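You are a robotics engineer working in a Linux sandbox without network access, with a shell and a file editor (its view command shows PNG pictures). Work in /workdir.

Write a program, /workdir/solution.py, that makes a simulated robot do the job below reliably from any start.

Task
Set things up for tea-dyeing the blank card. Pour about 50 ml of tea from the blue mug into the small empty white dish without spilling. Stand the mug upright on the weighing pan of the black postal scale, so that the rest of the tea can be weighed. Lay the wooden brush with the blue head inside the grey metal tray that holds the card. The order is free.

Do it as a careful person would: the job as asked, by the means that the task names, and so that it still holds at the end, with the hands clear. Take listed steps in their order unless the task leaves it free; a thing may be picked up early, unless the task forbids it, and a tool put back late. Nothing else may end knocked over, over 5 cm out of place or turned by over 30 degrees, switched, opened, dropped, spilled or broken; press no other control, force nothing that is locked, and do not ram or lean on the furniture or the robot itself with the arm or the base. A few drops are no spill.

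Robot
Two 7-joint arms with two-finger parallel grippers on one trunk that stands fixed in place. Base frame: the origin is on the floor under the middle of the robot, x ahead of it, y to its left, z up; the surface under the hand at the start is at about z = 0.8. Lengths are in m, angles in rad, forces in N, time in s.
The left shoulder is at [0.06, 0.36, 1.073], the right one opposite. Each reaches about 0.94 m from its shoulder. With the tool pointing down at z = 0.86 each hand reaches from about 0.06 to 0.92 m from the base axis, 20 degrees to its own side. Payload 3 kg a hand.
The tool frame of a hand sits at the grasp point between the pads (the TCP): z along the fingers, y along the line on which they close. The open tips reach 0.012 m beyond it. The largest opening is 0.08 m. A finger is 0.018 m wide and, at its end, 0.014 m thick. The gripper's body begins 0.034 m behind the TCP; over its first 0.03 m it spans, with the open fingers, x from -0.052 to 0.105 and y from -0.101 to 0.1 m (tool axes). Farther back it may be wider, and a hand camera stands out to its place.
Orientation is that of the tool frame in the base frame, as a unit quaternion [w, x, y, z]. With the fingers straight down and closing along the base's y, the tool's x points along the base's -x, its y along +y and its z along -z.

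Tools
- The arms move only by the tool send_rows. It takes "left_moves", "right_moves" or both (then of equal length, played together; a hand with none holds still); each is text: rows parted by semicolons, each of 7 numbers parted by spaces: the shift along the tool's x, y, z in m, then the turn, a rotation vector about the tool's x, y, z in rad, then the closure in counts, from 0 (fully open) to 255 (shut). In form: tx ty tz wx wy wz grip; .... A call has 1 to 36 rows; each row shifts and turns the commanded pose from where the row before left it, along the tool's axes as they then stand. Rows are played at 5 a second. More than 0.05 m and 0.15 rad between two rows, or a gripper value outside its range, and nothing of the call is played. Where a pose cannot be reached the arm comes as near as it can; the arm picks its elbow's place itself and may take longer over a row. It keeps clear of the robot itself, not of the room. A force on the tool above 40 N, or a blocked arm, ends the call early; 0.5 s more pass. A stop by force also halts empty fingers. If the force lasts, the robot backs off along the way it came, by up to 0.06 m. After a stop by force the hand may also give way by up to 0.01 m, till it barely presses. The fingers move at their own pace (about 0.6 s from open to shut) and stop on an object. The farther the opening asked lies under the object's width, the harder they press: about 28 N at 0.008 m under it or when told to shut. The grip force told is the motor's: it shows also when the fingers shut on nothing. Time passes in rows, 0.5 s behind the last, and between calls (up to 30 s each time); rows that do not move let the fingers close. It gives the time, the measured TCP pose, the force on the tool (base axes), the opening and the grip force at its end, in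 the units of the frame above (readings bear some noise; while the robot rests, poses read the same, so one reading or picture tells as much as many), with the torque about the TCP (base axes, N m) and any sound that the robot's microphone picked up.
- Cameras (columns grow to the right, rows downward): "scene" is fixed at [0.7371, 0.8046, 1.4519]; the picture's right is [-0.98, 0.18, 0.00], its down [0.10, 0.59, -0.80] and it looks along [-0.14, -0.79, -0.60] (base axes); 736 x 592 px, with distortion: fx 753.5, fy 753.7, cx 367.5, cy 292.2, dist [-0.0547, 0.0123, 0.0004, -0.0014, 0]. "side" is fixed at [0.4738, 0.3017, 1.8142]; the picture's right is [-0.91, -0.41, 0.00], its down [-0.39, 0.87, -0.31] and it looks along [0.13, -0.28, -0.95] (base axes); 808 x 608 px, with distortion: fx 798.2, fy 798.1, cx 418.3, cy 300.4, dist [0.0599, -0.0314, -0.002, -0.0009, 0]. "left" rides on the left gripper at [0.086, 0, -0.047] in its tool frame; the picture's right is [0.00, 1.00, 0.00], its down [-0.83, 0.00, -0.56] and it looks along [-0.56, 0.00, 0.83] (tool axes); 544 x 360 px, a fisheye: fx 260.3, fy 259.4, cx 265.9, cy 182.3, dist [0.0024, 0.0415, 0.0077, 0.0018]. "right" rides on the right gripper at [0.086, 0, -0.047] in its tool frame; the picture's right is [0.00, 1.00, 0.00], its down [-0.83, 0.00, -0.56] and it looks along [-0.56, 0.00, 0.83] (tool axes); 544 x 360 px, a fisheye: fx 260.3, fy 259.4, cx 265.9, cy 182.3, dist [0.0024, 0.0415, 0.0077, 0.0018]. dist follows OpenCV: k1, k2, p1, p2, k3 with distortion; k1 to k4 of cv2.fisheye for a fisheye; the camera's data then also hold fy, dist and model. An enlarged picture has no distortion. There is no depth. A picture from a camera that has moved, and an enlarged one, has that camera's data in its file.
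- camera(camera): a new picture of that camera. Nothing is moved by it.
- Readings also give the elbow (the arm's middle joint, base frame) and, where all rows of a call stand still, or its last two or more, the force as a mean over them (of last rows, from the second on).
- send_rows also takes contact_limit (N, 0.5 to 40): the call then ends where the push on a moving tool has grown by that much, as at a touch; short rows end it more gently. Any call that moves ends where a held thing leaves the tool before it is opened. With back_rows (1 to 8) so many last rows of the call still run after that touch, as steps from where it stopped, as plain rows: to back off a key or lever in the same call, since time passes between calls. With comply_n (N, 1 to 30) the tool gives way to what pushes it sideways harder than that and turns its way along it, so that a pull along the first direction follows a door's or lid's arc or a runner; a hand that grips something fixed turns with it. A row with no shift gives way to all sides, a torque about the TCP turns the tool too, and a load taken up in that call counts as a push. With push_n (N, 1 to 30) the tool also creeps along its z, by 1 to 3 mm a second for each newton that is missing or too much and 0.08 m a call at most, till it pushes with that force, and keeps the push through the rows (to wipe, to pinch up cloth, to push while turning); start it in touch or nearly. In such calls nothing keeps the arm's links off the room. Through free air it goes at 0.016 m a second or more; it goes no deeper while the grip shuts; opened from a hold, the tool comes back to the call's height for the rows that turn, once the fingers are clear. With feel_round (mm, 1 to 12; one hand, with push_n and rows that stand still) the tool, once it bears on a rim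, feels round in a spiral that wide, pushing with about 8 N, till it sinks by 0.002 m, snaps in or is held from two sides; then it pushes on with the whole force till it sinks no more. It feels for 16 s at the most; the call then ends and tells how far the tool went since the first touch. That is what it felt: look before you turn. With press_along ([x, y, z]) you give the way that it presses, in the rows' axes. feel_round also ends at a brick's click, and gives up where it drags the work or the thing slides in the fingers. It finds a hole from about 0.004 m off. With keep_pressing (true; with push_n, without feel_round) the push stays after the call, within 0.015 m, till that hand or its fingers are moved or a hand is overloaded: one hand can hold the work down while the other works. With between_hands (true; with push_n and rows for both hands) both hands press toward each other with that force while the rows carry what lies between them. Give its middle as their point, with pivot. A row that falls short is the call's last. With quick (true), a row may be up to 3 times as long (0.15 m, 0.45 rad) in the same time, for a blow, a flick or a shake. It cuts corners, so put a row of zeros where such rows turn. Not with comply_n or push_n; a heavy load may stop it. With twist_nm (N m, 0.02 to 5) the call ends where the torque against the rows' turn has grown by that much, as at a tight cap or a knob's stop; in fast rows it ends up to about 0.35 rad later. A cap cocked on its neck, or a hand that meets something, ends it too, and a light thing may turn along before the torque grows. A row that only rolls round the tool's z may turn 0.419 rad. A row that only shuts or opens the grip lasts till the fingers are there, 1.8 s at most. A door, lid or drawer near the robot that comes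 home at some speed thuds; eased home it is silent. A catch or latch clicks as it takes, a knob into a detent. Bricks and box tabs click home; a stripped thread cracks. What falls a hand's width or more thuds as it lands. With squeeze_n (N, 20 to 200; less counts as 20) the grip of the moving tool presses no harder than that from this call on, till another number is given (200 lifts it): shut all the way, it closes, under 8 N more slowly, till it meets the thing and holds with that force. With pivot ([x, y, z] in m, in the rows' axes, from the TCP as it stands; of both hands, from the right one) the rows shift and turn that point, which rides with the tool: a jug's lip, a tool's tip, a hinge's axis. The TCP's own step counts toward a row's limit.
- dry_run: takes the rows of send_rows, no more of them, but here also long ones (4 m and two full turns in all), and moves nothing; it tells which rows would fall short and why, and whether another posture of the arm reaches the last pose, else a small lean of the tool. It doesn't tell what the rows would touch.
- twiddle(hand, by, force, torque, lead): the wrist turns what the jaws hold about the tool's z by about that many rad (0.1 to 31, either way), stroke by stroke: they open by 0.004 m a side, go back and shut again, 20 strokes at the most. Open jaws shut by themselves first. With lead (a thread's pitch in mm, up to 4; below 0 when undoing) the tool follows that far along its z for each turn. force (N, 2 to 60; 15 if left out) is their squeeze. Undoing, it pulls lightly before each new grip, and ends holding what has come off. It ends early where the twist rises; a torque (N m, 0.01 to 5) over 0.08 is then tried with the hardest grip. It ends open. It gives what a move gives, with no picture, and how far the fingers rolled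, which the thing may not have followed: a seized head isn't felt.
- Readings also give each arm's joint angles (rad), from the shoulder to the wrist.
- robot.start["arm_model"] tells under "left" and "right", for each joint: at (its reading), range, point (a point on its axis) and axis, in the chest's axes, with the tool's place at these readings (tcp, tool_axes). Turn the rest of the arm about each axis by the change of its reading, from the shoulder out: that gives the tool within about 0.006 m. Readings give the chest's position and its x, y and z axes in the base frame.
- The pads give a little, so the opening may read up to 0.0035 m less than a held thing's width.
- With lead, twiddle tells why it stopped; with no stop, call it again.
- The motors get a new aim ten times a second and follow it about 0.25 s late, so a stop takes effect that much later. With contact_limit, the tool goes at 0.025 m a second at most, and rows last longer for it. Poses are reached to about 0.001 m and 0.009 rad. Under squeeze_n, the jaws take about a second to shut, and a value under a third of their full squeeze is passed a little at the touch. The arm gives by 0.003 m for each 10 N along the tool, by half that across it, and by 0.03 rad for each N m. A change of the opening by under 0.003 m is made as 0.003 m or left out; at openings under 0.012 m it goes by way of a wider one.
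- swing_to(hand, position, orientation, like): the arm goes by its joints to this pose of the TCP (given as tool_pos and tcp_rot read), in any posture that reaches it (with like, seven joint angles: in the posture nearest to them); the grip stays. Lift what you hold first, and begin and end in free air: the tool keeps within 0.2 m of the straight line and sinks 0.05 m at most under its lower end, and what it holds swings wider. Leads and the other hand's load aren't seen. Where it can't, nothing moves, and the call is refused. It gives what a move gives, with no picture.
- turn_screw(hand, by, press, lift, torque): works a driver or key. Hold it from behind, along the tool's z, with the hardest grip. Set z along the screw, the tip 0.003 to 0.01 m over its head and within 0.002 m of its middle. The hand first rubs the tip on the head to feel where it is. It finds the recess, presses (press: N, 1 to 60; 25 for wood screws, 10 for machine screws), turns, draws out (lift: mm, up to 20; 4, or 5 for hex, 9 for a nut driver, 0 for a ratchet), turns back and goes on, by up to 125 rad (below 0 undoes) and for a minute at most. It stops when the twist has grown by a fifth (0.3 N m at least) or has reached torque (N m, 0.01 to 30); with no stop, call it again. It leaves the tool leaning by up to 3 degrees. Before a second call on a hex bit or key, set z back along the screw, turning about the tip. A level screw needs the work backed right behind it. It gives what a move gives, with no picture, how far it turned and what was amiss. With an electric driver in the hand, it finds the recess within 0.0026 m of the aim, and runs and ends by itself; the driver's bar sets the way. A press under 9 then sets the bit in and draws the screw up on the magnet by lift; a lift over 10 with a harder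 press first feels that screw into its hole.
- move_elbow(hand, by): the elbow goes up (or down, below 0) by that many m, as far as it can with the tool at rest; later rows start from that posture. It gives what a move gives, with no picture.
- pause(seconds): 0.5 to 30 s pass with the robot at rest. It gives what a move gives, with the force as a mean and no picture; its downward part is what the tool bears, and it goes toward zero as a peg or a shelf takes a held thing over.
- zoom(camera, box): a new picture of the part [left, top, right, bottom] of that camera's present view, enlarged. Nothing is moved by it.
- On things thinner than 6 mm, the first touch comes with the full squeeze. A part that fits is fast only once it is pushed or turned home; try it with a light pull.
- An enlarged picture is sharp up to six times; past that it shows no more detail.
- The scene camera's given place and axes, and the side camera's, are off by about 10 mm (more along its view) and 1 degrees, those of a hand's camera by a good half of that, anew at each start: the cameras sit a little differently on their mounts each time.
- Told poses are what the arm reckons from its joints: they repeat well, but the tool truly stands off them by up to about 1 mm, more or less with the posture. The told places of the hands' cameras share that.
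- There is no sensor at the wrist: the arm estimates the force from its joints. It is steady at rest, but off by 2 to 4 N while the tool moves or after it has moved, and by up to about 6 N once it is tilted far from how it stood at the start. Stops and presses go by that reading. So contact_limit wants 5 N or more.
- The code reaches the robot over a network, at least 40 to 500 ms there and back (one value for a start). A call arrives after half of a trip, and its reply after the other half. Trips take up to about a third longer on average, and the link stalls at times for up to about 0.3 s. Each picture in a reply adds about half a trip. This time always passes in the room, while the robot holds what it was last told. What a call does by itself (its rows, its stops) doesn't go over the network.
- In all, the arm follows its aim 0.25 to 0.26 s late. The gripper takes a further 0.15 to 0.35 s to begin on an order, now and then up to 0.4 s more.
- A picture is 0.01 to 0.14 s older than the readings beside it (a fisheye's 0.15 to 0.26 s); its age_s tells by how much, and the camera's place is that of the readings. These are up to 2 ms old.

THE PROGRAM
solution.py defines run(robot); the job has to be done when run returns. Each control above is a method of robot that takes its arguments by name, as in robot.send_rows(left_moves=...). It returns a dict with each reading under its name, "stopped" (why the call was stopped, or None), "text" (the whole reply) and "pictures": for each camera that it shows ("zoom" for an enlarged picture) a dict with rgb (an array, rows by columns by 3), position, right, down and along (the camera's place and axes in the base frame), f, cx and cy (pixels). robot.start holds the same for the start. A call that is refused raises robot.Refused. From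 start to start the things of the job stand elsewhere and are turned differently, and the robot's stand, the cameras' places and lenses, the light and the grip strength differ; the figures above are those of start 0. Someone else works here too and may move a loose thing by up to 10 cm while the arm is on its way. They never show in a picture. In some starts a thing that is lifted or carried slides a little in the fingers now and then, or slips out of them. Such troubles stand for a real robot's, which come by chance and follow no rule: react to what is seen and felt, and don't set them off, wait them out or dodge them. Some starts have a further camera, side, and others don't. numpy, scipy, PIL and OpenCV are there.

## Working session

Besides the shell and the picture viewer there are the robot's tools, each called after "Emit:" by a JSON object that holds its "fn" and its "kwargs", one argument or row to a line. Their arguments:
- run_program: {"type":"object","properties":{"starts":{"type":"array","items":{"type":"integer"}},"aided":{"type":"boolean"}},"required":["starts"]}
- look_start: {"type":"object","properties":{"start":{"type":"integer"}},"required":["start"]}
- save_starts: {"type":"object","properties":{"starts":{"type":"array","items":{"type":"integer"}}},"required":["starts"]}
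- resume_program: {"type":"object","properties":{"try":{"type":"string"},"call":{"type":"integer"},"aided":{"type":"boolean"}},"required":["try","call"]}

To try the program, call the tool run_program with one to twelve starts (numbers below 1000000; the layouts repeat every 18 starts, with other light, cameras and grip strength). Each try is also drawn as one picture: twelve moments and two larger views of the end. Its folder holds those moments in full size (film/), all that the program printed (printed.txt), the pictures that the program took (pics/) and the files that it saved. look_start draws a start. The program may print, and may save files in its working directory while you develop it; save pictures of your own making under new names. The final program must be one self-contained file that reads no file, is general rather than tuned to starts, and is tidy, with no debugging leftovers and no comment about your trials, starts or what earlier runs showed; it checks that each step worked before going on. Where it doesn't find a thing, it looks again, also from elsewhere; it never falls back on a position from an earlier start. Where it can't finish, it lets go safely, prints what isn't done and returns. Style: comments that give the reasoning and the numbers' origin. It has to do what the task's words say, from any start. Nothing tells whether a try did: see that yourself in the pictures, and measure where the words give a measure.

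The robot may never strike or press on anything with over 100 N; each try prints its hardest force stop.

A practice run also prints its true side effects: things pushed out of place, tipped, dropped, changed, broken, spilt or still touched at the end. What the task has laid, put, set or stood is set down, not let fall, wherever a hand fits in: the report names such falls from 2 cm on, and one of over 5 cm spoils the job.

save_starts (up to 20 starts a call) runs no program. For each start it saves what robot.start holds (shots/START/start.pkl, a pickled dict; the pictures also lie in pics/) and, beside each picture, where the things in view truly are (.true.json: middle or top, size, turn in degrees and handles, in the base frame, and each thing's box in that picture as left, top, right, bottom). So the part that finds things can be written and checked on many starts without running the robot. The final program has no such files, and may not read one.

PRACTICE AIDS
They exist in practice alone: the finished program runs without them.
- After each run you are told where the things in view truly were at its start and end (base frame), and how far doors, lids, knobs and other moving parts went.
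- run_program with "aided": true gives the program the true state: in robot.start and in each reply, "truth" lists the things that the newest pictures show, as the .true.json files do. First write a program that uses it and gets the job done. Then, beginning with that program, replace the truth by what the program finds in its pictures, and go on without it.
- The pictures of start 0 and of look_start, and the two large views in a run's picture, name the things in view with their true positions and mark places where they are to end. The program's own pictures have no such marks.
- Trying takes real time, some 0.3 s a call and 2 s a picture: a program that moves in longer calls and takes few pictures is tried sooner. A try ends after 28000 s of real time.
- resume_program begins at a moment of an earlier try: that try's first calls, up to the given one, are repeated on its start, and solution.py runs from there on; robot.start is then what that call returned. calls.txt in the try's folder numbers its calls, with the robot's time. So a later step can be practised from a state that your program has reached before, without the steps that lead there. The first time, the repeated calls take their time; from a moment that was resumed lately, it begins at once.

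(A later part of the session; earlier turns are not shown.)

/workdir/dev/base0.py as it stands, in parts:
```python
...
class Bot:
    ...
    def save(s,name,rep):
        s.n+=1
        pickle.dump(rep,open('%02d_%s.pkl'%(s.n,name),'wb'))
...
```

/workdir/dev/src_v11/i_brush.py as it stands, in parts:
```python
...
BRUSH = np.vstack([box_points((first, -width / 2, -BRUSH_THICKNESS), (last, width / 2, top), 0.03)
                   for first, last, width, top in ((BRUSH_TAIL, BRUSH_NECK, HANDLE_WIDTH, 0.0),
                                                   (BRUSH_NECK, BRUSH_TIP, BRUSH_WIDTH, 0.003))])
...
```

View /workdir/runs/062_start3/film.png

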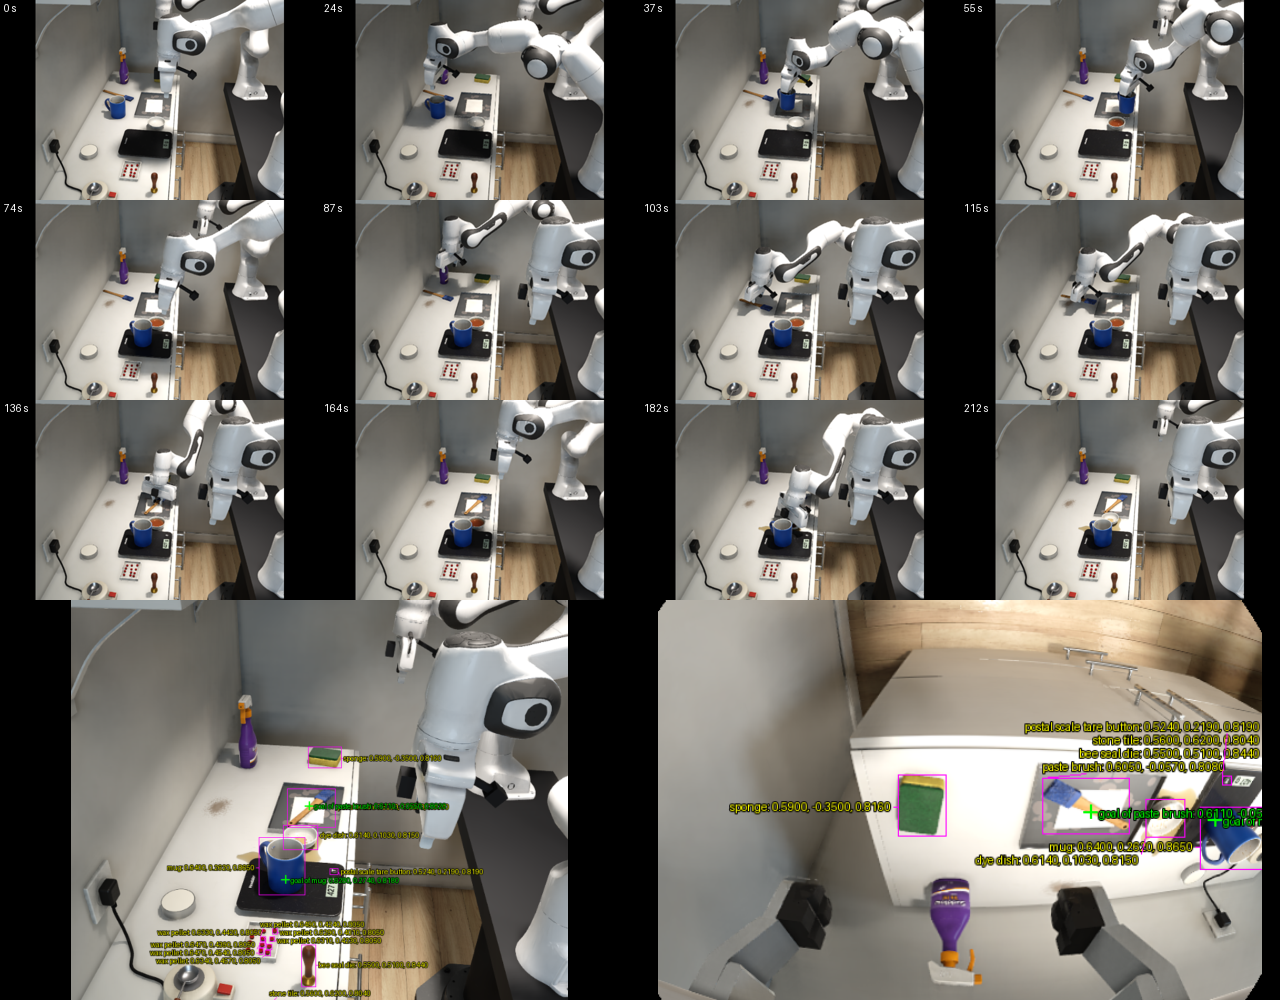

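View /workdir/runs/062_start5408/film.png

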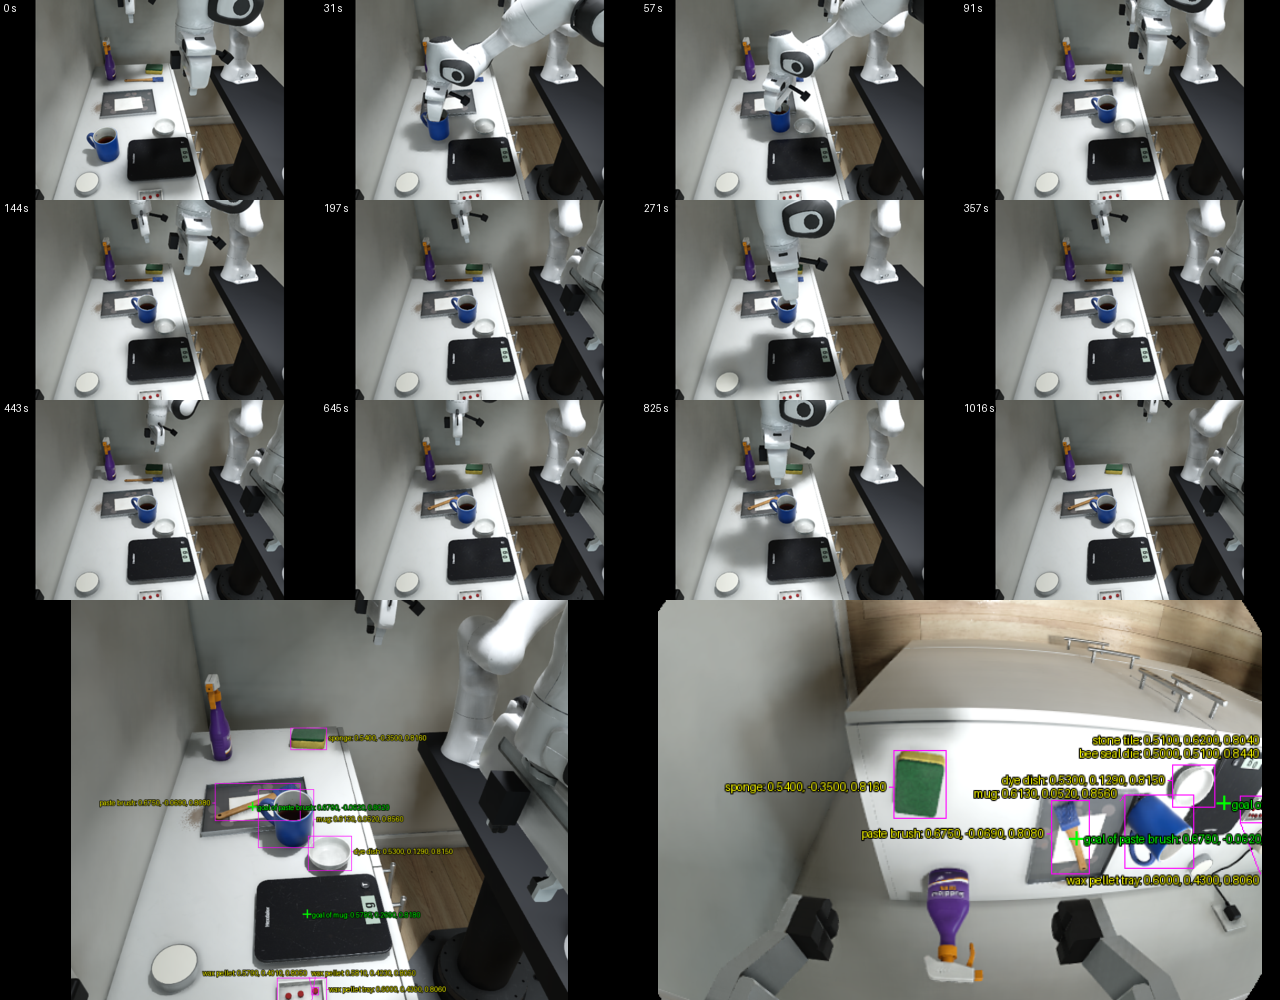

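```bash
cd /workdir; grep -v "^mugfit" runs/062_start3/log.txt | cut -c1-220 | tail -n +64; cat dev/src/d_find.py; ls runs/062_start3/pics | grep png | tail -22 | tr '\n' ' '
```

```text
leg 126.8 0.057 [ 0.626 -0.061  0.85 ] 0.0223
  hangs 126.8 [-2.  0. -1.] [0. 0.] 0.22 -2 0.0223
leg 129.1 0.057 [ 0.596 -0.066  0.85 ] 0.0223
  hangs 129.1 [2. 0. 0.] [-1. -1.] 0.12 -2 0.0223
there [0.006 0.008 0.   ] 0.79 [0.006 0.008 0.   ] 0.79
stopped right 135.4 stopped in row 25 (right hand): the force on the tool changed by as much as was asked; the commanded pose now lies on the row's line, as far along as  [ 0.597  -0.0655  0.8178] [-1.1, 3.0, 0.9]
lay [ 0.597  -0.0655  0.8178] 0.0223 [-1.1, 3.0, 0.9]
elbow right 141.9 0.583 0.452 [0.2621, -0.3171, 1.326] None
again tray (array([ 0.606, -0.046,  0.814]), -90, 0.86)
laid [ 0.6071 -0.0456  0.808 ] -115 0.0193
elbow right 147.5 0.424 0.424 [0.114, -0.318, 1.392] None
wall 0.928 scale (0.606 0.274 0) tray (0.606 -0.044 -90) dish None mug (0.625 0.273 -36) brush (0.596 0.207 82) ['purple(0.824 -0.296 0)', 'green(0.590 -0.346 0)', 'red(0.642 0.425 0)', 'tin(0.832 0.352 0)']
again brush (array([0.6293, 0.1776, 0.808 ]), 52, 0.94)
slide right -0.02 0.0035 [ 0.03  -0.052  0.   ] [0.612 0.154 0.822] yaw 40 pitch 0.25
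missed right 179.4 [0.612 0.154 0.838] [0.0023 0.0007 0.0027 0.0011 0.0064 0.0039] t: 179.4
left_tool_pos: [0.3796, 0.4509, 1.12]
left_tcp_rot: [0.051, -0.001, 0.999, -0.002]
left_wrist_force: [0.9, 1.5, -0.9]
left_moment: [-0.28, 0.19, -0.12]
left_grip_width: 0.08
left_grip_force: 
stopped right 182.4 stopped in row 12 (right hand): the force on the tool changed by as much as was asked; the commanded pose now lies on the row's line, as far along as  [0.6129 0.1544 0.8286] [0.8, 1.9, 4.5]
slid [ 0.0302 -0.0509  0.0042] [-2.6, 4.7, 4.7]
missed right 188.6 [0.642 0.103 0.876] [-0.0016  0.0011 -0.0024  0.     -0.     -0.    ] t: 188.6
left_tool_pos: [0.3797, 0.4509, 1.1199]
left_tcp_rot: [0.051, -0.001, 0.999, -0.002]
left_wrist_force: [0.9, 1.5, -1.0]
left_moment: [-0.26, 0.2, -0.12]
left_grip_width: 0.08
left_grip_force:
elbow right 191.6 0.356 0.192 [0.2899, -0.215, 1.2539] None
again tray (array([ 0.608, -0.062,  0.814]), -91, 0.82)
laid [ 0.6073 -0.0544  0.808 ] -116 0.0148
wall 0.928 scale (0.606 0.274 0) tray (0.606 -0.054 -91) dish None mug (0.625 0.273 -36) brush (0.608 -0.055 -114) ['purple(0.824 -0.298 0)', 'green(0.588 -0.347 0)', 'red(0.643 0.424 0)', 'tin(0.832 0.352 0)']
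elbow left 207.3 0.361 0.361 [0.0152, 0.333, 1.395] None
elbows 0.3549 0.414
# ------------------------------------------------------------------ the things (sizes in m)

COUNTER_Z = 0.8
COUNTER_DEPTH = 0.45
MUG_HEIGHT, MUG_RADIUS, MUG_BODY, MUG_FOOT = 0.095, 0.040, 0.039, 0.037
MUG_DEPTH, MUG_BORE = 0.0885, 0.0343
MUG_GLAZE = 0.0382          # radius at which the blue glaze meets the white on top of the rim
# The middle line of the handle: distance from the mug's axis, height over its foot.
MUG_HANDLE = np.array([(0.047, 0.081), (0.056, 0.081), (0.065, 0.074), (0.071, 0.060),
                       (0.069, 0.046), (0.060, 0.033), (0.049, 0.026)])
DISH_HEIGHT, DISH_RADIUS = 0.030, 0.042
DISH_RIDGE = 0.0412         # radius of the top of its rim
TIN_HEIGHT, TIN_RADIUS = 0.022, 0.035
SCALE_SIZE, SCALE_HEIGHT = (0.22, 0.17), 0.018
SCALE_DISPLAY, SCALE_PAN = -0.086, 0.018    # their middles along the scale's length
TRAY_SIZE, TRAY_HEIGHT = (0.24, 0.18), 0.014
BRUSH_LENGTH, BRUSH_WIDTH, BRUSH_HEAD, BRUSH_THICKNESS = 0.206, 0.036, 0.058, 0.008
# Along the brush from its middle: its ends, where the head begins, and half the handle's width.
BRUSH_TAIL, BRUSH_NECK, BRUSH_TIP = -BRUSH_LENGTH / 2, BRUSH_LENGTH / 2 - BRUSH_HEAD, BRUSH_LENGTH / 2
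BRUSH_HANDLE = np.array([(-0.095, 0.0082), (-0.045, 0.0075), (-0.015, 0.0075), (0.005, 0.0085), (0.025, 0.0102),
                         (0.04, 0.0118)])


class Thing:
    """Where something stands: `place` (x, y, z), its `yaw`, and whatever else was measured.

    To the hands it is a block: a rectangle of `size`, grown by `radius`, that ends at `top`.
    """

    def __init__(self, place, yaw=0.0, size=(0.0, 0.0), radius=0.0, top=None, **more):
        self.place, self.yaw = np.array(place, float), float(yaw)
        self.size, self.radius = np.array(size, float), radius
        self.top = self.place[2] if top is None else top
        self.__dict__.update(more)

    def pose(self):
        return level_pose(self.place, self.yaw)

    def local(self, points):
        """Points in the thing's own level axes."""
        return (np.asarray(points) - self.place) @ self.pose()[:3, :3]

    def beside(self, points):
        """How far points are outside the thing, seen from above."""
        local = np.abs(self.local(points))
        along, across = local[..., 0] - self.size[0] / 2, local[..., 1] - self.size[1] / 2
        return (np.hypot(np.maximum(along, 0), np.maximum(across, 0))
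                + np.minimum(np.maximum(along, across), 0) - self.radius)

    def gaps(self, points):
        return np.maximum(self.beside(points), points[..., 2] - self.top)


class Survey:
    """Pictures laid over one another as a map of the counter, or of its part `around` a thing."""

    def __init__(self, views, around=None, reach=0.28, cell=0.002):
        low, high = (0.30, -0.62), (1.04, 0.66)
        if around is not None:
            low, high = around.place - reach, around.place + reach
        self.xs, self.ys = (np.arange(low[k], high[k], cell) for k in (0, 1))
        self.cells = np.stack(np.meshgrid(self.xs, self.ys, [0.0], indexing="ij"), -1)[:, :, 0]
        self.views, self.cell = views, cell
        self.laid = {}

    def lay(self, images, height):
        """Each view's image at that height over the counter, and where the view has sight."""
        if height not in self.laid:
            points = self.cells + (COUNTER_Z + height) * UP
            self.laid[height] = ([view.pixels(points).astype(np.float32) for view in self.views],
                                 np.array([in_sight(view, points) for view in self.views]))
        pixels, seen = self.laid[height]
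        return np.array([cv2.remap(image.astype(np.float32), at, None, cv2.INTER_LINEAR)
                         for image, at in zip(images, pixels)]), seen

    def colour(self, name, height):
        """The share of the views in which each cell has that colour."""
        maps, seen = self.lay([view.colours[name] for view in self.views], height)
        return (maps * seen).sum(0) / np.maximum(seen.sum(0), 1)

    def edges(self, height):
        """Edge strength (0 to 1) with the doubled angle of its normal as two layers; sight as a third.

        Doubling makes it blind to which side is lighter, since glare turns the tray from dark to
        white; faint edges count almost as much as strong ones, since the dish is white on white.
        """
        # Enlarged pictures are finer than the map; smoothing them first takes out their grain.
        images = [view.brightness() if view.fisheye else cv2.GaussianBlur(view.brightness(), (0, 0), 1.5)
                  for view in self.views]
        maps, seen = self.lay(images, height)
        total = np.zeros(maps.shape[1:], complex)
        for image, mask in zip(maps, seen):
            slope = ndimage.gaussian_filter(image, 0.7, (1, 0)) + 1j * ndimage.gaussian_filter(image, 0.7, (0, 1))
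            total += mask * slope ** 2 / (np.abs(slope) ** 2 + 0.02 ** 2)
        total /= np.maximum(seen.sum(0), 1)
        return [cv2.GaussianBlur(layer.astype(np.float32), (0, 0), 0.8)
                for layer in (total.real, total.imag, seen.any(0))]

    def match(self, edges, outline):
        """For an outline centred on each cell: the share of it that lies along edges, and that is in sight."""
        points, outward = outline[0], outline[2]
        spots = np.rint(points[:, :2] / self.cell).astype(int)
        half = np.abs(spots).max()
        doubled = (outward[:, 0] + 1j * outward[:, 1]) ** 2
        sums = []
        for layer, weights in zip(edges, (doubled.real, doubled.imag, 1.0)):
            kernel = np.zeros((2 * half + 1,) * 2, np.float32)
            np.add.at(kernel, tuple((spots + half).T), weights / len(points))
            sums.append(cv2.filter2D(layer, -1, kernel, borderType=cv2.BORDER_CONSTANT))
        return sums[0] + sums[1], sums[2]

    def best(self, score, allowed, height):
        cell = np.unravel_index(np.where(allowed, score, -1).argmax(), score.shape)
        return self.cells[cell] + (COUNTER_Z + height) * UP, score[cell] if allowed[cell] else -1

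    def best_rectangle(self, size, height, allowed, yaws=np.radians(np.arange(-90, 90, 4))):
        """The rectangle that best lies along the edges. Up to three fifths of it may be out of sight."""
        edges = self.edges(height)

        def best_at(yaw):
            found, seen = self.match(edges, rectangle_outline((0, 0, 0), yaw, size))
            place, score = self.best(found / np.maximum(seen, 0.4), allowed, height)
            return Thing(place, yaw, size, score=score)

        rough = max(map(best_at, yaws), key=lambda one: one.score)
        return max(map(best_at, rough.yaw + np.radians([-2, -1, 0, 1, 2])), key=lambda one: one.score)

    def rings(self, radius, height, least=6):
        """For each cell, how well the worse half of a ring round it lies along the edges.

        A corner or a handle fits a part of a ring; only a round thing fits it on all sides.
        Of the ring's eight arcs, `least` should be in sight.
        """
        edges = self.edges(height)
        arcs = np.linspace(0, 2 * np.pi, 120, endpoint=False).reshape(8, -1)
        found, seen = np.stack([self.match(edges, circle_outline(np.zeros(3), radius, arc)) for arc in arcs], 1)
        scores = np.sort(np.where(seen > 0.6, found / np.maximum(seen, 0.6), 1.0), 0)
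        half = ((seen > 0.6).sum(0) + 1) // 2
        return (scores * (np.arange(8)[:, None, None] < half)).sum(0) / np.maximum(half, least / 2)

    def off(self, things, margin):
        """The cells that are further than `margin` outside these things."""
        clear = np.ones(self.cells.shape[:2], bool)
        for thing in things:
            if thing is not None:
                clear &= thing.beside(self.cells) > margin
        return clear

    def blobs(self, mask):
        """The connected patches of a mask as arrays of cells, largest first."""
        labels, count = ndimage.label(mask, np.ones((3, 3)))
        sizes = np.bincount(labels.ravel(), minlength=count + 1)[1:]
        return [self.cells[labels == label + 1] for label in np.argsort(-sizes)[:6]]


def rectangle_outline(place, yaw, size, gap=0.004):
    """A level rectangle's sides, short of the corners, which may be rounded."""
    rows = []
    for side in range(4):
        outward, along = heading(yaw + side * np.pi / 2), heading(yaw + (side + 1) * np.pi / 2)
        half = size[1 - side % 2] / 2 - 0.012
        rows += [(place + outward * size[side % 2] / 2 + along * at, along, outward)
                 for at in np.arange(-half, half, gap)]
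    return tuple(np.stack(rows, 1))


def circle_outline(centre, radius, angles=np.linspace(0, 2 * np.pi, 120, endpoint=False)):
    return centre + radius * heading(angles), heading(angles + np.pi / 2), heading(angles)


def find_wall(survey):
    """The x of the wall, erring to the near side."""
    middle = np.abs(survey.ys - 0.05) < 0.35
    lines = np.sqrt(np.clip(survey.edges(0.0)[0][:, middle].mean(1), 0, None))
    # Three long edges: the foot of the wall, and the counter's front 0.44 and 0.458 m before it.
    score = sum(np.interp(survey.xs - before, survey.xs, lines, left=0.0) for before in (0.0, 0.44, 0.458))
    return survey.xs[score.argmax()] - 0.006


def find_scale(survey, on_counter, before):
    """The scale, with its yaw pointing from the display to the pan; or None. `before` is its last sighting."""
    maps, seen = survey.lay([view.brightness() for view in survey.views], SCALE_HEIGHT)
    # Glare lies elsewhere in each view, so the darkest view tells the top's own shade.
    shade = np.array([image - np.percentile(image[mask & on_counter], 75) if (mask & on_counter).any() else image
                      for image, mask in zip(maps, seen)])
    shade = np.where(seen, shade, 0.0).min(0)
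    dark = ndimage.uniform_filter((shade < -1.0).astype(float), round(0.14 / survey.cell)) * on_counter
    scale = survey.best_rectangle(SCALE_SIZE, SCALE_HEIGHT, dark > max(0.5, dark.max() - 0.2))
    if scale.score < 0.4:
        return None
    local = scale.local(survey.cells)
    ends = [np.median(shade[(np.abs(local[..., 0] - side * SCALE_DISPLAY) < 0.010) & (np.abs(local[..., 1]) < 0.026)])
            for side in (1, -1)]
    # The display's end is the lighter one; as the mug may hide it, the last sighting counts too.
    if ends[1] > ends[0] + (0.5 * np.cos(scale.yaw - before.yaw) if before else 0.0):
        scale.yaw = wrap(scale.yaw + np.pi)
    return scale


def find_tray(survey, on_counter, scale):
    """The tray: a rectangle of its size that is not the scale; or None."""
    tray = survey.best_rectangle(TRAY_SIZE, TRAY_HEIGHT, on_counter & survey.off([scale], 0.06))
    return tray if tray.score > 0.3 else None


def find_rings(survey, allowed, radius, height):
    """Up to three places where a round thing of that size may stand, the likeliest first."""
    score, found = survey.rings(radius, height), []
    for _ in range(3):
        place, fit = survey.best(score, allowed & survey.off(found, 0.01), height)
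        if fit > 0.15:
            found.append(Thing(place, radius=radius, score=fit))
    return found


def confirm_dish(view, near, within=0.015, least=6):
    """The dish, if a close or enlarged picture shows its rim `within` that far of there; else None."""
    survey = Survey([view], near, within + 0.05, 0.001)
    close = level_distance(survey.cells, near.place) < within
    place, score = survey.best(survey.rings(DISH_RIDGE, DISH_HEIGHT, least), close, DISH_HEIGHT)
    print("dish", np.round(place, 4), round(float(score), 2), round(float(survey.rings(TIN_RADIUS, TIN_HEIGHT)[close].max()), 2), in_sight(view, circle_outline(place, DISH_RIDGE)[0]).mean().round(2))  #DEV
    # The paste tin is pale and round too, but a little smaller.
    if score < max(0.48, survey.rings(TIN_RADIUS, TIN_HEIGHT)[close].max() - 0.05):
        return None
    return Thing(place, radius=DISH_RADIUS, score=score)


def still_there(view, thing):
    """Whether a rectangular thing's edges lie within 0.016 m of where they were, and no better elsewhere."""
    survey, height = Survey([view], thing), thing.top - COUNTER_Z
    apart = level_distance(survey.cells, thing.place)
    here, elsewhere = (survey.best_rectangle(thing.size, height, apart < reach, thing.yaw + np.radians([-4, 0, 4]))
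                       for reach in (0.016, 0.12))
    print("there", np.round(here.place - thing.place, 3), round(float(here.score), 2), np.round(elsewhere.place - thing.place, 3), round(float(elsewhere.score), 2))  #DEV
    return here.score > max(0.4, elsewhere.score - 0.1)


def mug_votes(views, feet):
    """For each place that a mug's foot might have: the signs for it less those against, and their number."""
    votes, counts = 0, 0
    for view in views:
        sight = view.position - feet.mean(0)
        half = np.arccos(min(MUG_RADIUS / np.hypot(*sight[:2]), 0.7))
        front = heading(bearing(sight) + half * np.linspace(-0.8, 0.8, 7))
        flanks = heading(bearing(sight) + half * np.array([-1, 1]))
        # Blue on the wall that faces the camera; not blue beside it, before it, or in the opening.
        inside = [front * (MUG_BODY - 0.001) + height * UP for height in (0.014, 0.035, 0.060, 0.087)]
        outside = [flanks * (MUG_RADIUS + 0.006) + height * UP for height in (0.015, 0.04, 0.06, 0.08)]
        outside += [front * (MUG_RADIUS + 0.006), front * 0.030 + MUG_HEIGHT * UP]
        for offsets, sign in ((inside, 1), (outside, -1)):
            points = feet[:, None] + np.vstack(offsets)
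            seen = in_sight(view, points)
            blue = sample(view.colours["blue"], view.pixels(points))
            votes, counts = votes + (sign * (2 * blue - 1) * seen).sum(1), counts + seen.sum(1)
    return votes, counts


def find_mug(survey, on_counter, scale):
    """The mug: `place` is the middle of its rim and `yaw` points to its handle; or None."""
    steps = np.arange(-0.05, 0.0501, 0.0025)
    # From steeply above, the mug may show less blue than the brush's head.
    for blob in survey.blobs(on_counter & (survey.colour("blue", 0.045) > 0.6))[:2]:
        feet = blob.mean(0) + COUNTER_Z * UP + np.stack(np.meshgrid(steps, steps, [0.0]), -1).reshape(-1, 3)
        if scale is not None:
            feet[scale.beside(feet) < 0, 2] = scale.top
        votes, counts = mug_votes(survey.views, feet)
        best = votes.argmax()
        if DEVOPT.get("v"): print("mugvote", np.round(feet[best], 3), round(votes[best]), counts[best])  #DEV
        if votes[best] > max(25, 0.6 * counts[best]):
            return Thing(feet[best] + MUG_HEIGHT * UP, handle_yaw(survey.views, feet[best]), radius=MUG_RADIUS,
                         score=votes[best] / counts[best])
    return None


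def handle_yaw(views, foot):
    """The direction in which a handle would explain the blue seen outside the mug's body."""
    yaws = np.radians(np.arange(0, 360, 4))
    arcs = foot + heading(yaws)[:, None] * MUG_HANDLE[:, :1] + MUG_HANDLE[:, 1:] * UP
    body = np.vstack([circle_outline(foot + height * UP, MUG_RADIUS + 0.003)[0] for height in (0, MUG_HEIGHT)])
    votes = np.zeros(len(yaws))
    for view in views:
        pixels = view.pixels(arcs)
        telling = in_sight(view, arcs) & (sample(view.shadow([body]), pixels) < 0.5)
        votes += ((2 * sample(view.colours["blue"], pixels) - 1) * telling).sum(1)
    return wrap(yaws[ndimage.gaussian_filter1d(votes, 1.5, mode="wrap").argmax()])


def find_brush(survey, on_counter):
    """The brush: `place` is its middle and `yaw` points to its head; or None."""
    wood, blue = (survey.colour(name, BRUSH_THICKNESS * 0.75) for name in ("wood", "blue"))
    best = None
    for blob in survey.blobs(on_counter & (ndimage.gaussian_filter(wood, 0.8) > 0.4)):
        if len(blob) < 60:
            break
        axis = np.linalg.svd(blob - blob.mean(0), full_matrices=False)[2][0]
        for ahead in (axis, -axis):
            aside = np.cross(UP, ahead)
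            middles = blob.mean(0) + np.arange(-0.06, 0.11, 0.001)[:, None] * ahead

            def share(layer, first, last, width):
                strip = (np.linspace(first, last, 12)[:, None, None] * ahead
                         + np.array([-width, 0, width])[:, None] * aside).reshape(-1, 3)
                cells = ((middles[:, None] + strip)[..., :2] - survey.cells[0, 0, :2]) / survey.cell
                return sample(layer, cells[..., ::-1]).mean(1)

            # Wood from the tail to the neck and no further, then blue to the tip.
            tail, neck, tip = BRUSH_TAIL, BRUSH_NECK, BRUSH_TIP
            handle, head = share(wood, tail + 0.015, neck, 0.003), share(blue, neck, tip, 0.008)
            ends = (share(wood, neck - 0.01, neck, 0.003) - share(wood, neck, neck + 0.01, 0.003)
                    + share(wood, tail, tail + 0.02, 0.003) - share(wood, tail - 0.02, tail, 0.003))
            score = handle + 0.5 * head + 0.25 * ends
            at = score.argmax()
            if handle[at] > 0.45 and head[at] > 0.3 and (best is None or score[at] > best.score):
                best = Thing(middles[at] + (COUNTER_Z + BRUSH_THICKNESS) * UP, bearing(ahead),
                             (BRUSH_LENGTH, BRUSH_WIDTH), score=score[at])
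    return best


def find_bystanders(survey, on_counter):
    """What else could be in the way of a hand or its load, by colour, as lists of upright cylinders."""
    found = {}
    # The spray bottle is 0.1 m wide and 0.225 m tall, the sponge 0.09 by 0.06 m and 0.032 m tall;
    # the red things are the wax pellets in their tray, which is 0.09 by 0.07 m, and the tools for them.
    for colour, level, foot, radius, height, count in (("purple", 0.005, 0.065, 0.055, 0.23, 1),
                                                       ("green", 0.03, 0.13, 0.058, 0.033, 1),
                                                       ("red", 0.008, 0.13, 0.06, 0.013, 3)):
        # Grown by 0.01 m, so that labels and gaps don't split a patch.
        patches = ndimage.maximum_filter(survey.colour(colour, level) > 0.45, 11)
        for blob in survey.blobs(on_counter & patches)[:count]:
            if len(blob) * survey.cell ** 2 > 0.0015:
                # A tall thing is smeared over the map behind its foot.
                away = min((level_distance(blob, view.position) for view in survey.views), key=np.min)
                place = blob[away < away.min() + foot].mean(0) + COUNTER_Z * UP
                found.setdefault(colour, []).append(Thing(place, radius=radius, top=COUNTER_Z + height))
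    return found


083_right.png 086_right.png 090_right.png 093_right.png 097_right.png 103_right.png 107_right.png 110_right.png 112_right.png 114_right.png 117_right.png 119_right.png 121_right.png 124_right.png 135_right.png 139_left.png 140_right.png 146_left.png 149_left.png 164_right.png 167_left.png 168_right.png 
```

```bash
cd /workdir
cat dev/lib.py; cat dev/src/b_view.py | sed -n 1,140p; cat dev/t6.py | head -30
```

```text
import glob, json, os, re, sys, pickle
for _f in sorted(glob.glob('/workdir/dev/src/[a-z]_*.py')): exec(open(_f).read())
np.set_printoptions(precision=4, suppress=True, linewidth=200)
def pic(f):
    f=f[:-4] if f.endswith('.png') else f
    p=json.load(open(f+'.json')); p['rgb']=cv2.imread(f+'.png')[...,::-1].copy()
    return p
def rundir(n): return glob.glob('/workdir/runs/%03d_*'%n)[0]
def pics(n): return sorted(glob.glob(rundir(n)+'/pics/*.png'))
def mount(n,h): return measure_mount(pic(rundir(n)+'/pics/000_'+h))[0]
def draw(view,outlines,gain=1.0,scale=1):
    im=np.clip(view.rgb*gain,0,255).astype(np.uint8)[...,::-1].copy()
    im=cv2.resize(im,None,fx=scale,fy=scale,interpolation=cv2.INTER_CUBIC)
    for pts,c in zip(outlines,[(0,0,255),(0,255,0),(0,255,255),(255,0,255)]):
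        for u in (view.pixels(pts)+0.5)*scale-0.5: cv2.circle(im,tuple(np.rint(u*16).astype(int)),12,c,-1,cv2.LINE_AA,4)
    return im
def rec(f):
    v,a=pickle.load(open(f,'rb')); view=View.__new__(View); view.__dict__.update(v); view.rgb=np.asarray(view.picture['rgb'],np.float32)
    def th(d):
        t=Thing.__new__(Thing); t.__dict__.update(d); return t
    return view,[th(x[1]) if isinstance(x,tuple) and len(x)==2 and isinstance(x[0],str) else x for x in a]
def recs(n,name=''): return sorted(glob.glob(rundir(n)+'/**/rec*%s.pkl'%name,recursive=True))
import builtins; P=builtins.print
# ------------------------------------------------------------------ pictures

class View:
    """A camera's picture. `hiding` lists clouds of points that block the sight. For a hand's
    camera, `mount` is its shift and turn off its told place, and `opening` that of the fingers."""

    def __init__(self, picture, hiding=(), mount=np.zeros(6), opening=None):
        self.picture, self.hiding, self.mount, self.opening = picture, hiding, mount, opening
        self.rgb = np.asarray(picture["rgb"], np.float32)
        axes = np.array([picture["right"], picture["down"], picture["along"]], float).T
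        axes = Rotation.from_matrix(axes).as_matrix()
        self.position = np.array(picture["position"], float) + axes @ mount[:3]
        self.axes = axes @ turn(mount[3:])
        self.focal = np.array([picture["f"], picture.get("fy", picture["f"])], float)
        self.centre = np.array([picture["cx"], picture["cy"]], float)
        self.fisheye = picture.get("model") == "fisheye"

    def pixels(self, points):
        local = (np.asarray(points, float) - self.position) @ self.axes
        if self.fisheye:
            across = np.hypot(local[..., 0], local[..., 1]) + 1e-12
            angle = np.arctan2(across, local[..., 2])
            bent = angle * np.polyval([*self.picture["dist"][3::-1], 1.0], angle ** 2)
            flat = local[..., :2] * (bent / across)[..., None]
        else:
            flat = local[..., :2] / np.maximum(local[..., 2:], 1e-4)
        return flat * self.focal + self.centre

    def shows(self, pixels, margin=2):
        rows, columns = self.rgb.shape[:2]
        return ((pixels >= margin) & (pixels <= np.array([columns, rows]) - 1 - margin)).all(-1)

    def zoom(self, robot, camera, place, radius):
        """An enlarged picture of what lies within `radius` of a place; None if that is out of view."""
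        middle = self.pixels(place)
        half = self.focal[0] * radius / np.linalg.norm(place - self.position)
        box = np.clip([middle - half, middle + half], 0, self.rgb.shape[1::-1]).astype(int)
        if np.ptp(box, axis=0).min() < half:
            return None
        picture = robot.zoom(camera=camera, box=box.ravel().tolist())["pictures"]["zoom"]
        return View(picture, self.hiding, self.mount, self.opening)

    def shadow(self, clouds):
        """An image that is 1 where the convex hulls of these clouds of points cover it."""
        covered = np.zeros(self.rgb.shape[:2], np.float32)
        for points in clouds:
            corners = np.clip(np.rint(self.pixels(points)), -5000, 5000).astype(np.int32)
            cv2.fillConvexPoly(covered, cv2.convexHull(corners), 1.0)
        return covered

    def brightness(self):
        """Log brightness: a step in it means the same in shade and in full light."""
        return np.log(self.rgb.mean(-1) + 12.0)

    def balanced(self):
        """The picture with the light's colour cast taken out."""
        rgb = cv2.GaussianBlur(self.rgb, (0, 0), 0.6)
        logs = np.log(rgb + 8.0)
        level = logs.mean(-1)
        # The room is white and grey for the most part; burnt-out pixels no longer show the cast.
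        plain = (level > np.percentile(level, 40)) & (self.rgb.max(-1) < 250) & (np.ptp(logs, axis=-1) < 0.4)
        cast = np.median((logs - level[..., None])[plain], 0) if plain.any() else 0.0
        return np.exp(logs - cast) - 8.0

    def blueness(self):
        return self.balanced[..., 2] - self.balanced[..., 0]

    def colours(self):
        """Images that are 1 where a pixel has that colour, by the ratios of red, green and blue."""
        red, green, blue = np.moveaxis(np.log(self.balanced + 8.0), -1, 0)
        masks = {"blue": (blue - red > 0.33) & (green - red > 0.0) & (blue - green > 0.15),
                 "wood": (red - blue > 0.5) & (red - green > 0.15) & (green - blue > 0.2),
                 "purple": (blue - green > 0.35) & (red - green > 0.15),
                 "green": (green - red > 0.25) & (green - blue > 0.2),
                 "red": (red - green > 0.5) & (np.abs(green - blue) < 0.25)}
        return {name: mask.astype(np.float32) for name, mask in masks.items()}


def sample(image, pixels):
    """The image's values at an array of pixel places (of any shape)."""
    at = [pixels[..., 1], pixels[..., 0]]
    if image.ndim == 2:
        return ndimage.map_coordinates(image, at, order=1, mode="nearest")
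    return np.stack([sample(image[..., k], pixels) for k in range(image.shape[2])], -1)


def outline_in_picture(view, outline):
    """An outline is (points, tangents, outward). Gives its pixels and outward unit normals."""
    points, tangents, outward = outline
    pixels = view.pixels(points)
    along = unit(view.pixels(points + 1e-4 * tangents) - pixels)
    normals = np.stack([along[..., 1], -along[..., 0]], -1)
    side = ((view.pixels(points + 1e-4 * outward) - pixels) * normals).sum(-1)
    return pixels, normals * np.where(side < 0, -1.0, 1.0)[..., None]


def fit_outline(view, image, model, start, spread, reaches, floor, polarity=1):
    """Fit model(parameters) -> outline to the edges of an image.

    Each round looks `reach` pixels to either side of every outline point for the steepest step
    (rising outward with polarity 1, of either sign with 0) and solves for the parameters, which
    are held near `start` within `spread`. Gives them, and for each point whether it lies on a
    step of at least `floor` a pixel.
    """
    start, spread = np.array(start, float), np.array(spread, float)
    found = start.copy()
    for reach in reaches:
        pixels, normals = outline_in_picture(view, model(found))
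        offsets = np.arange(-reach - 1, reach + 1.01, 0.5)
        profile = sample(image, pixels[:, None] + offsets[:, None] * normals[:, None])
        slope = np.gradient(profile, 0.5, axis=1)
        slope = np.abs(slope) if polarity == 0 else polarity * slope
        slope = ndimage.gaussian_filter1d(slope, 1.0, axis=1, mode="nearest")
        best = slope[:, 1:-1].argmax(1) + 1
        before, peak, after = (slope[np.arange(len(best)), best + k] for k in (-1, 0, 1))
        fraction = np.clip(0.5 * (after - before) / np.maximum(2 * peak - before - after, 1e-9), -1, 1)
        edges = pixels + (offsets[best] + 0.5 * fraction)[:, None] * normals
        usable = (peak > floor) & view.shows(edges)

        def misfit(scaled):
            return ((view.pixels(model(start + scaled * spread)[0]) - edges) * normals).sum(-1)

        def residuals(scaled, width=max(0.5, reach / 4)):
            # Cauchy weighting of the edges alone: stray edges count little, the prior in full.
            off = misfit(scaled)[usable]
            return np.r_[np.sign(off) * 2 * width * np.sqrt(np.log1p((off / width) ** 2)), scaled]

        scaled = least_squares(residuals, (found - start) / spread, max_nfev=15).x
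        found = start + scaled * spread
    return found, usable & (np.abs(misfit(scaled)) < max(1.0, reaches[-1] / 2))


from lib import *
import builtins,time; P=builtins.print
from t5 import truth
def views(R):
    V={}
    for h in ('left','right'):
        fs=sorted(glob.glob(R+'/pics/*%s.png'%h))[:2]
        ps=[pic(f) for f in fs]; ms=[measure_mount(p) for p in ps]; m=max(ms,key=lambda x:x[1])[0]
        V[h]=[View(p,(),m,0.08) for p in ps]
    return [V['left'][1],V['right'][1],V['left'][0],V['right'][0]]
def allviews():
    C=pickle.load(open('views.pkl','rb')) if os.path.exists('views.pkl') else {}
    for R in sorted(glob.glob('/workdir/runs/0*')):
        n=int(R.split('/')[-1][:3]); st=int(R.split('start')[1])
        if n<14 or 16<=n<=22 or n in SKIP: continue
        if R not in C: C[R]=[{k:x for k,x in v.__dict__.items() if k!='rgb'} for v in views(R)]
    pickle.dump(C,open('views.pkl','wb'))
    for R,ds in C.items():
        vs=[]
        for d in ds:
            v=View.__new__(View); v.__dict__.update(d); v.rgb=np.asarray(v.picture['rgb'],np.float32); vs.append(v)
        yield int(R.split('start')[1]),vs
SKIP=[]
if __name__=='__main__':
  for st,vs in allviews():
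    T=truth(st); S=Survey(vs); wall=find_wall(S); on=(S.cells[...,0]<wall+0.004)&(S.cells[...,0]>wall-0.45)
    sc=find_scale(S,on); tr=find_tray(S,on,sc); mug=find_mug(S,on,sc)
    ds=find_dishes(S,on,[sc,tr,mug])
    out=[st,'wall %.3f'%wall]+[(np.round((d.place-T['dye dish']['centre'])[:2]*1000),round(float(d.score),2)) for d in ds]
    score=S.match(S.edges(0.022),circle_outline(np.zeros(3),0.035)); al=on&S.off([sc,tr,mug,ds[0]],0.01)
```

```bash
cd /workdir; python3 - <<'E'
from PIL import Image, ImageDraw
d='runs/062_start3/pics/'
n=['135_right','139_left','140_right','146_left','149_left','164_right']
W=Image.new('RGB',(544*3,360*2))
for i,k in enumerate(n):
    im=Image.open(d+k+'.png').convert('RGB'); ImageDraw.Draw(im).text((5,5),k,fill=(255,0,0))
    W.paste(im,(544*(i%3),360*(i//3)))
W.save('dev/m.png')
E
```

```text
(no output)
```

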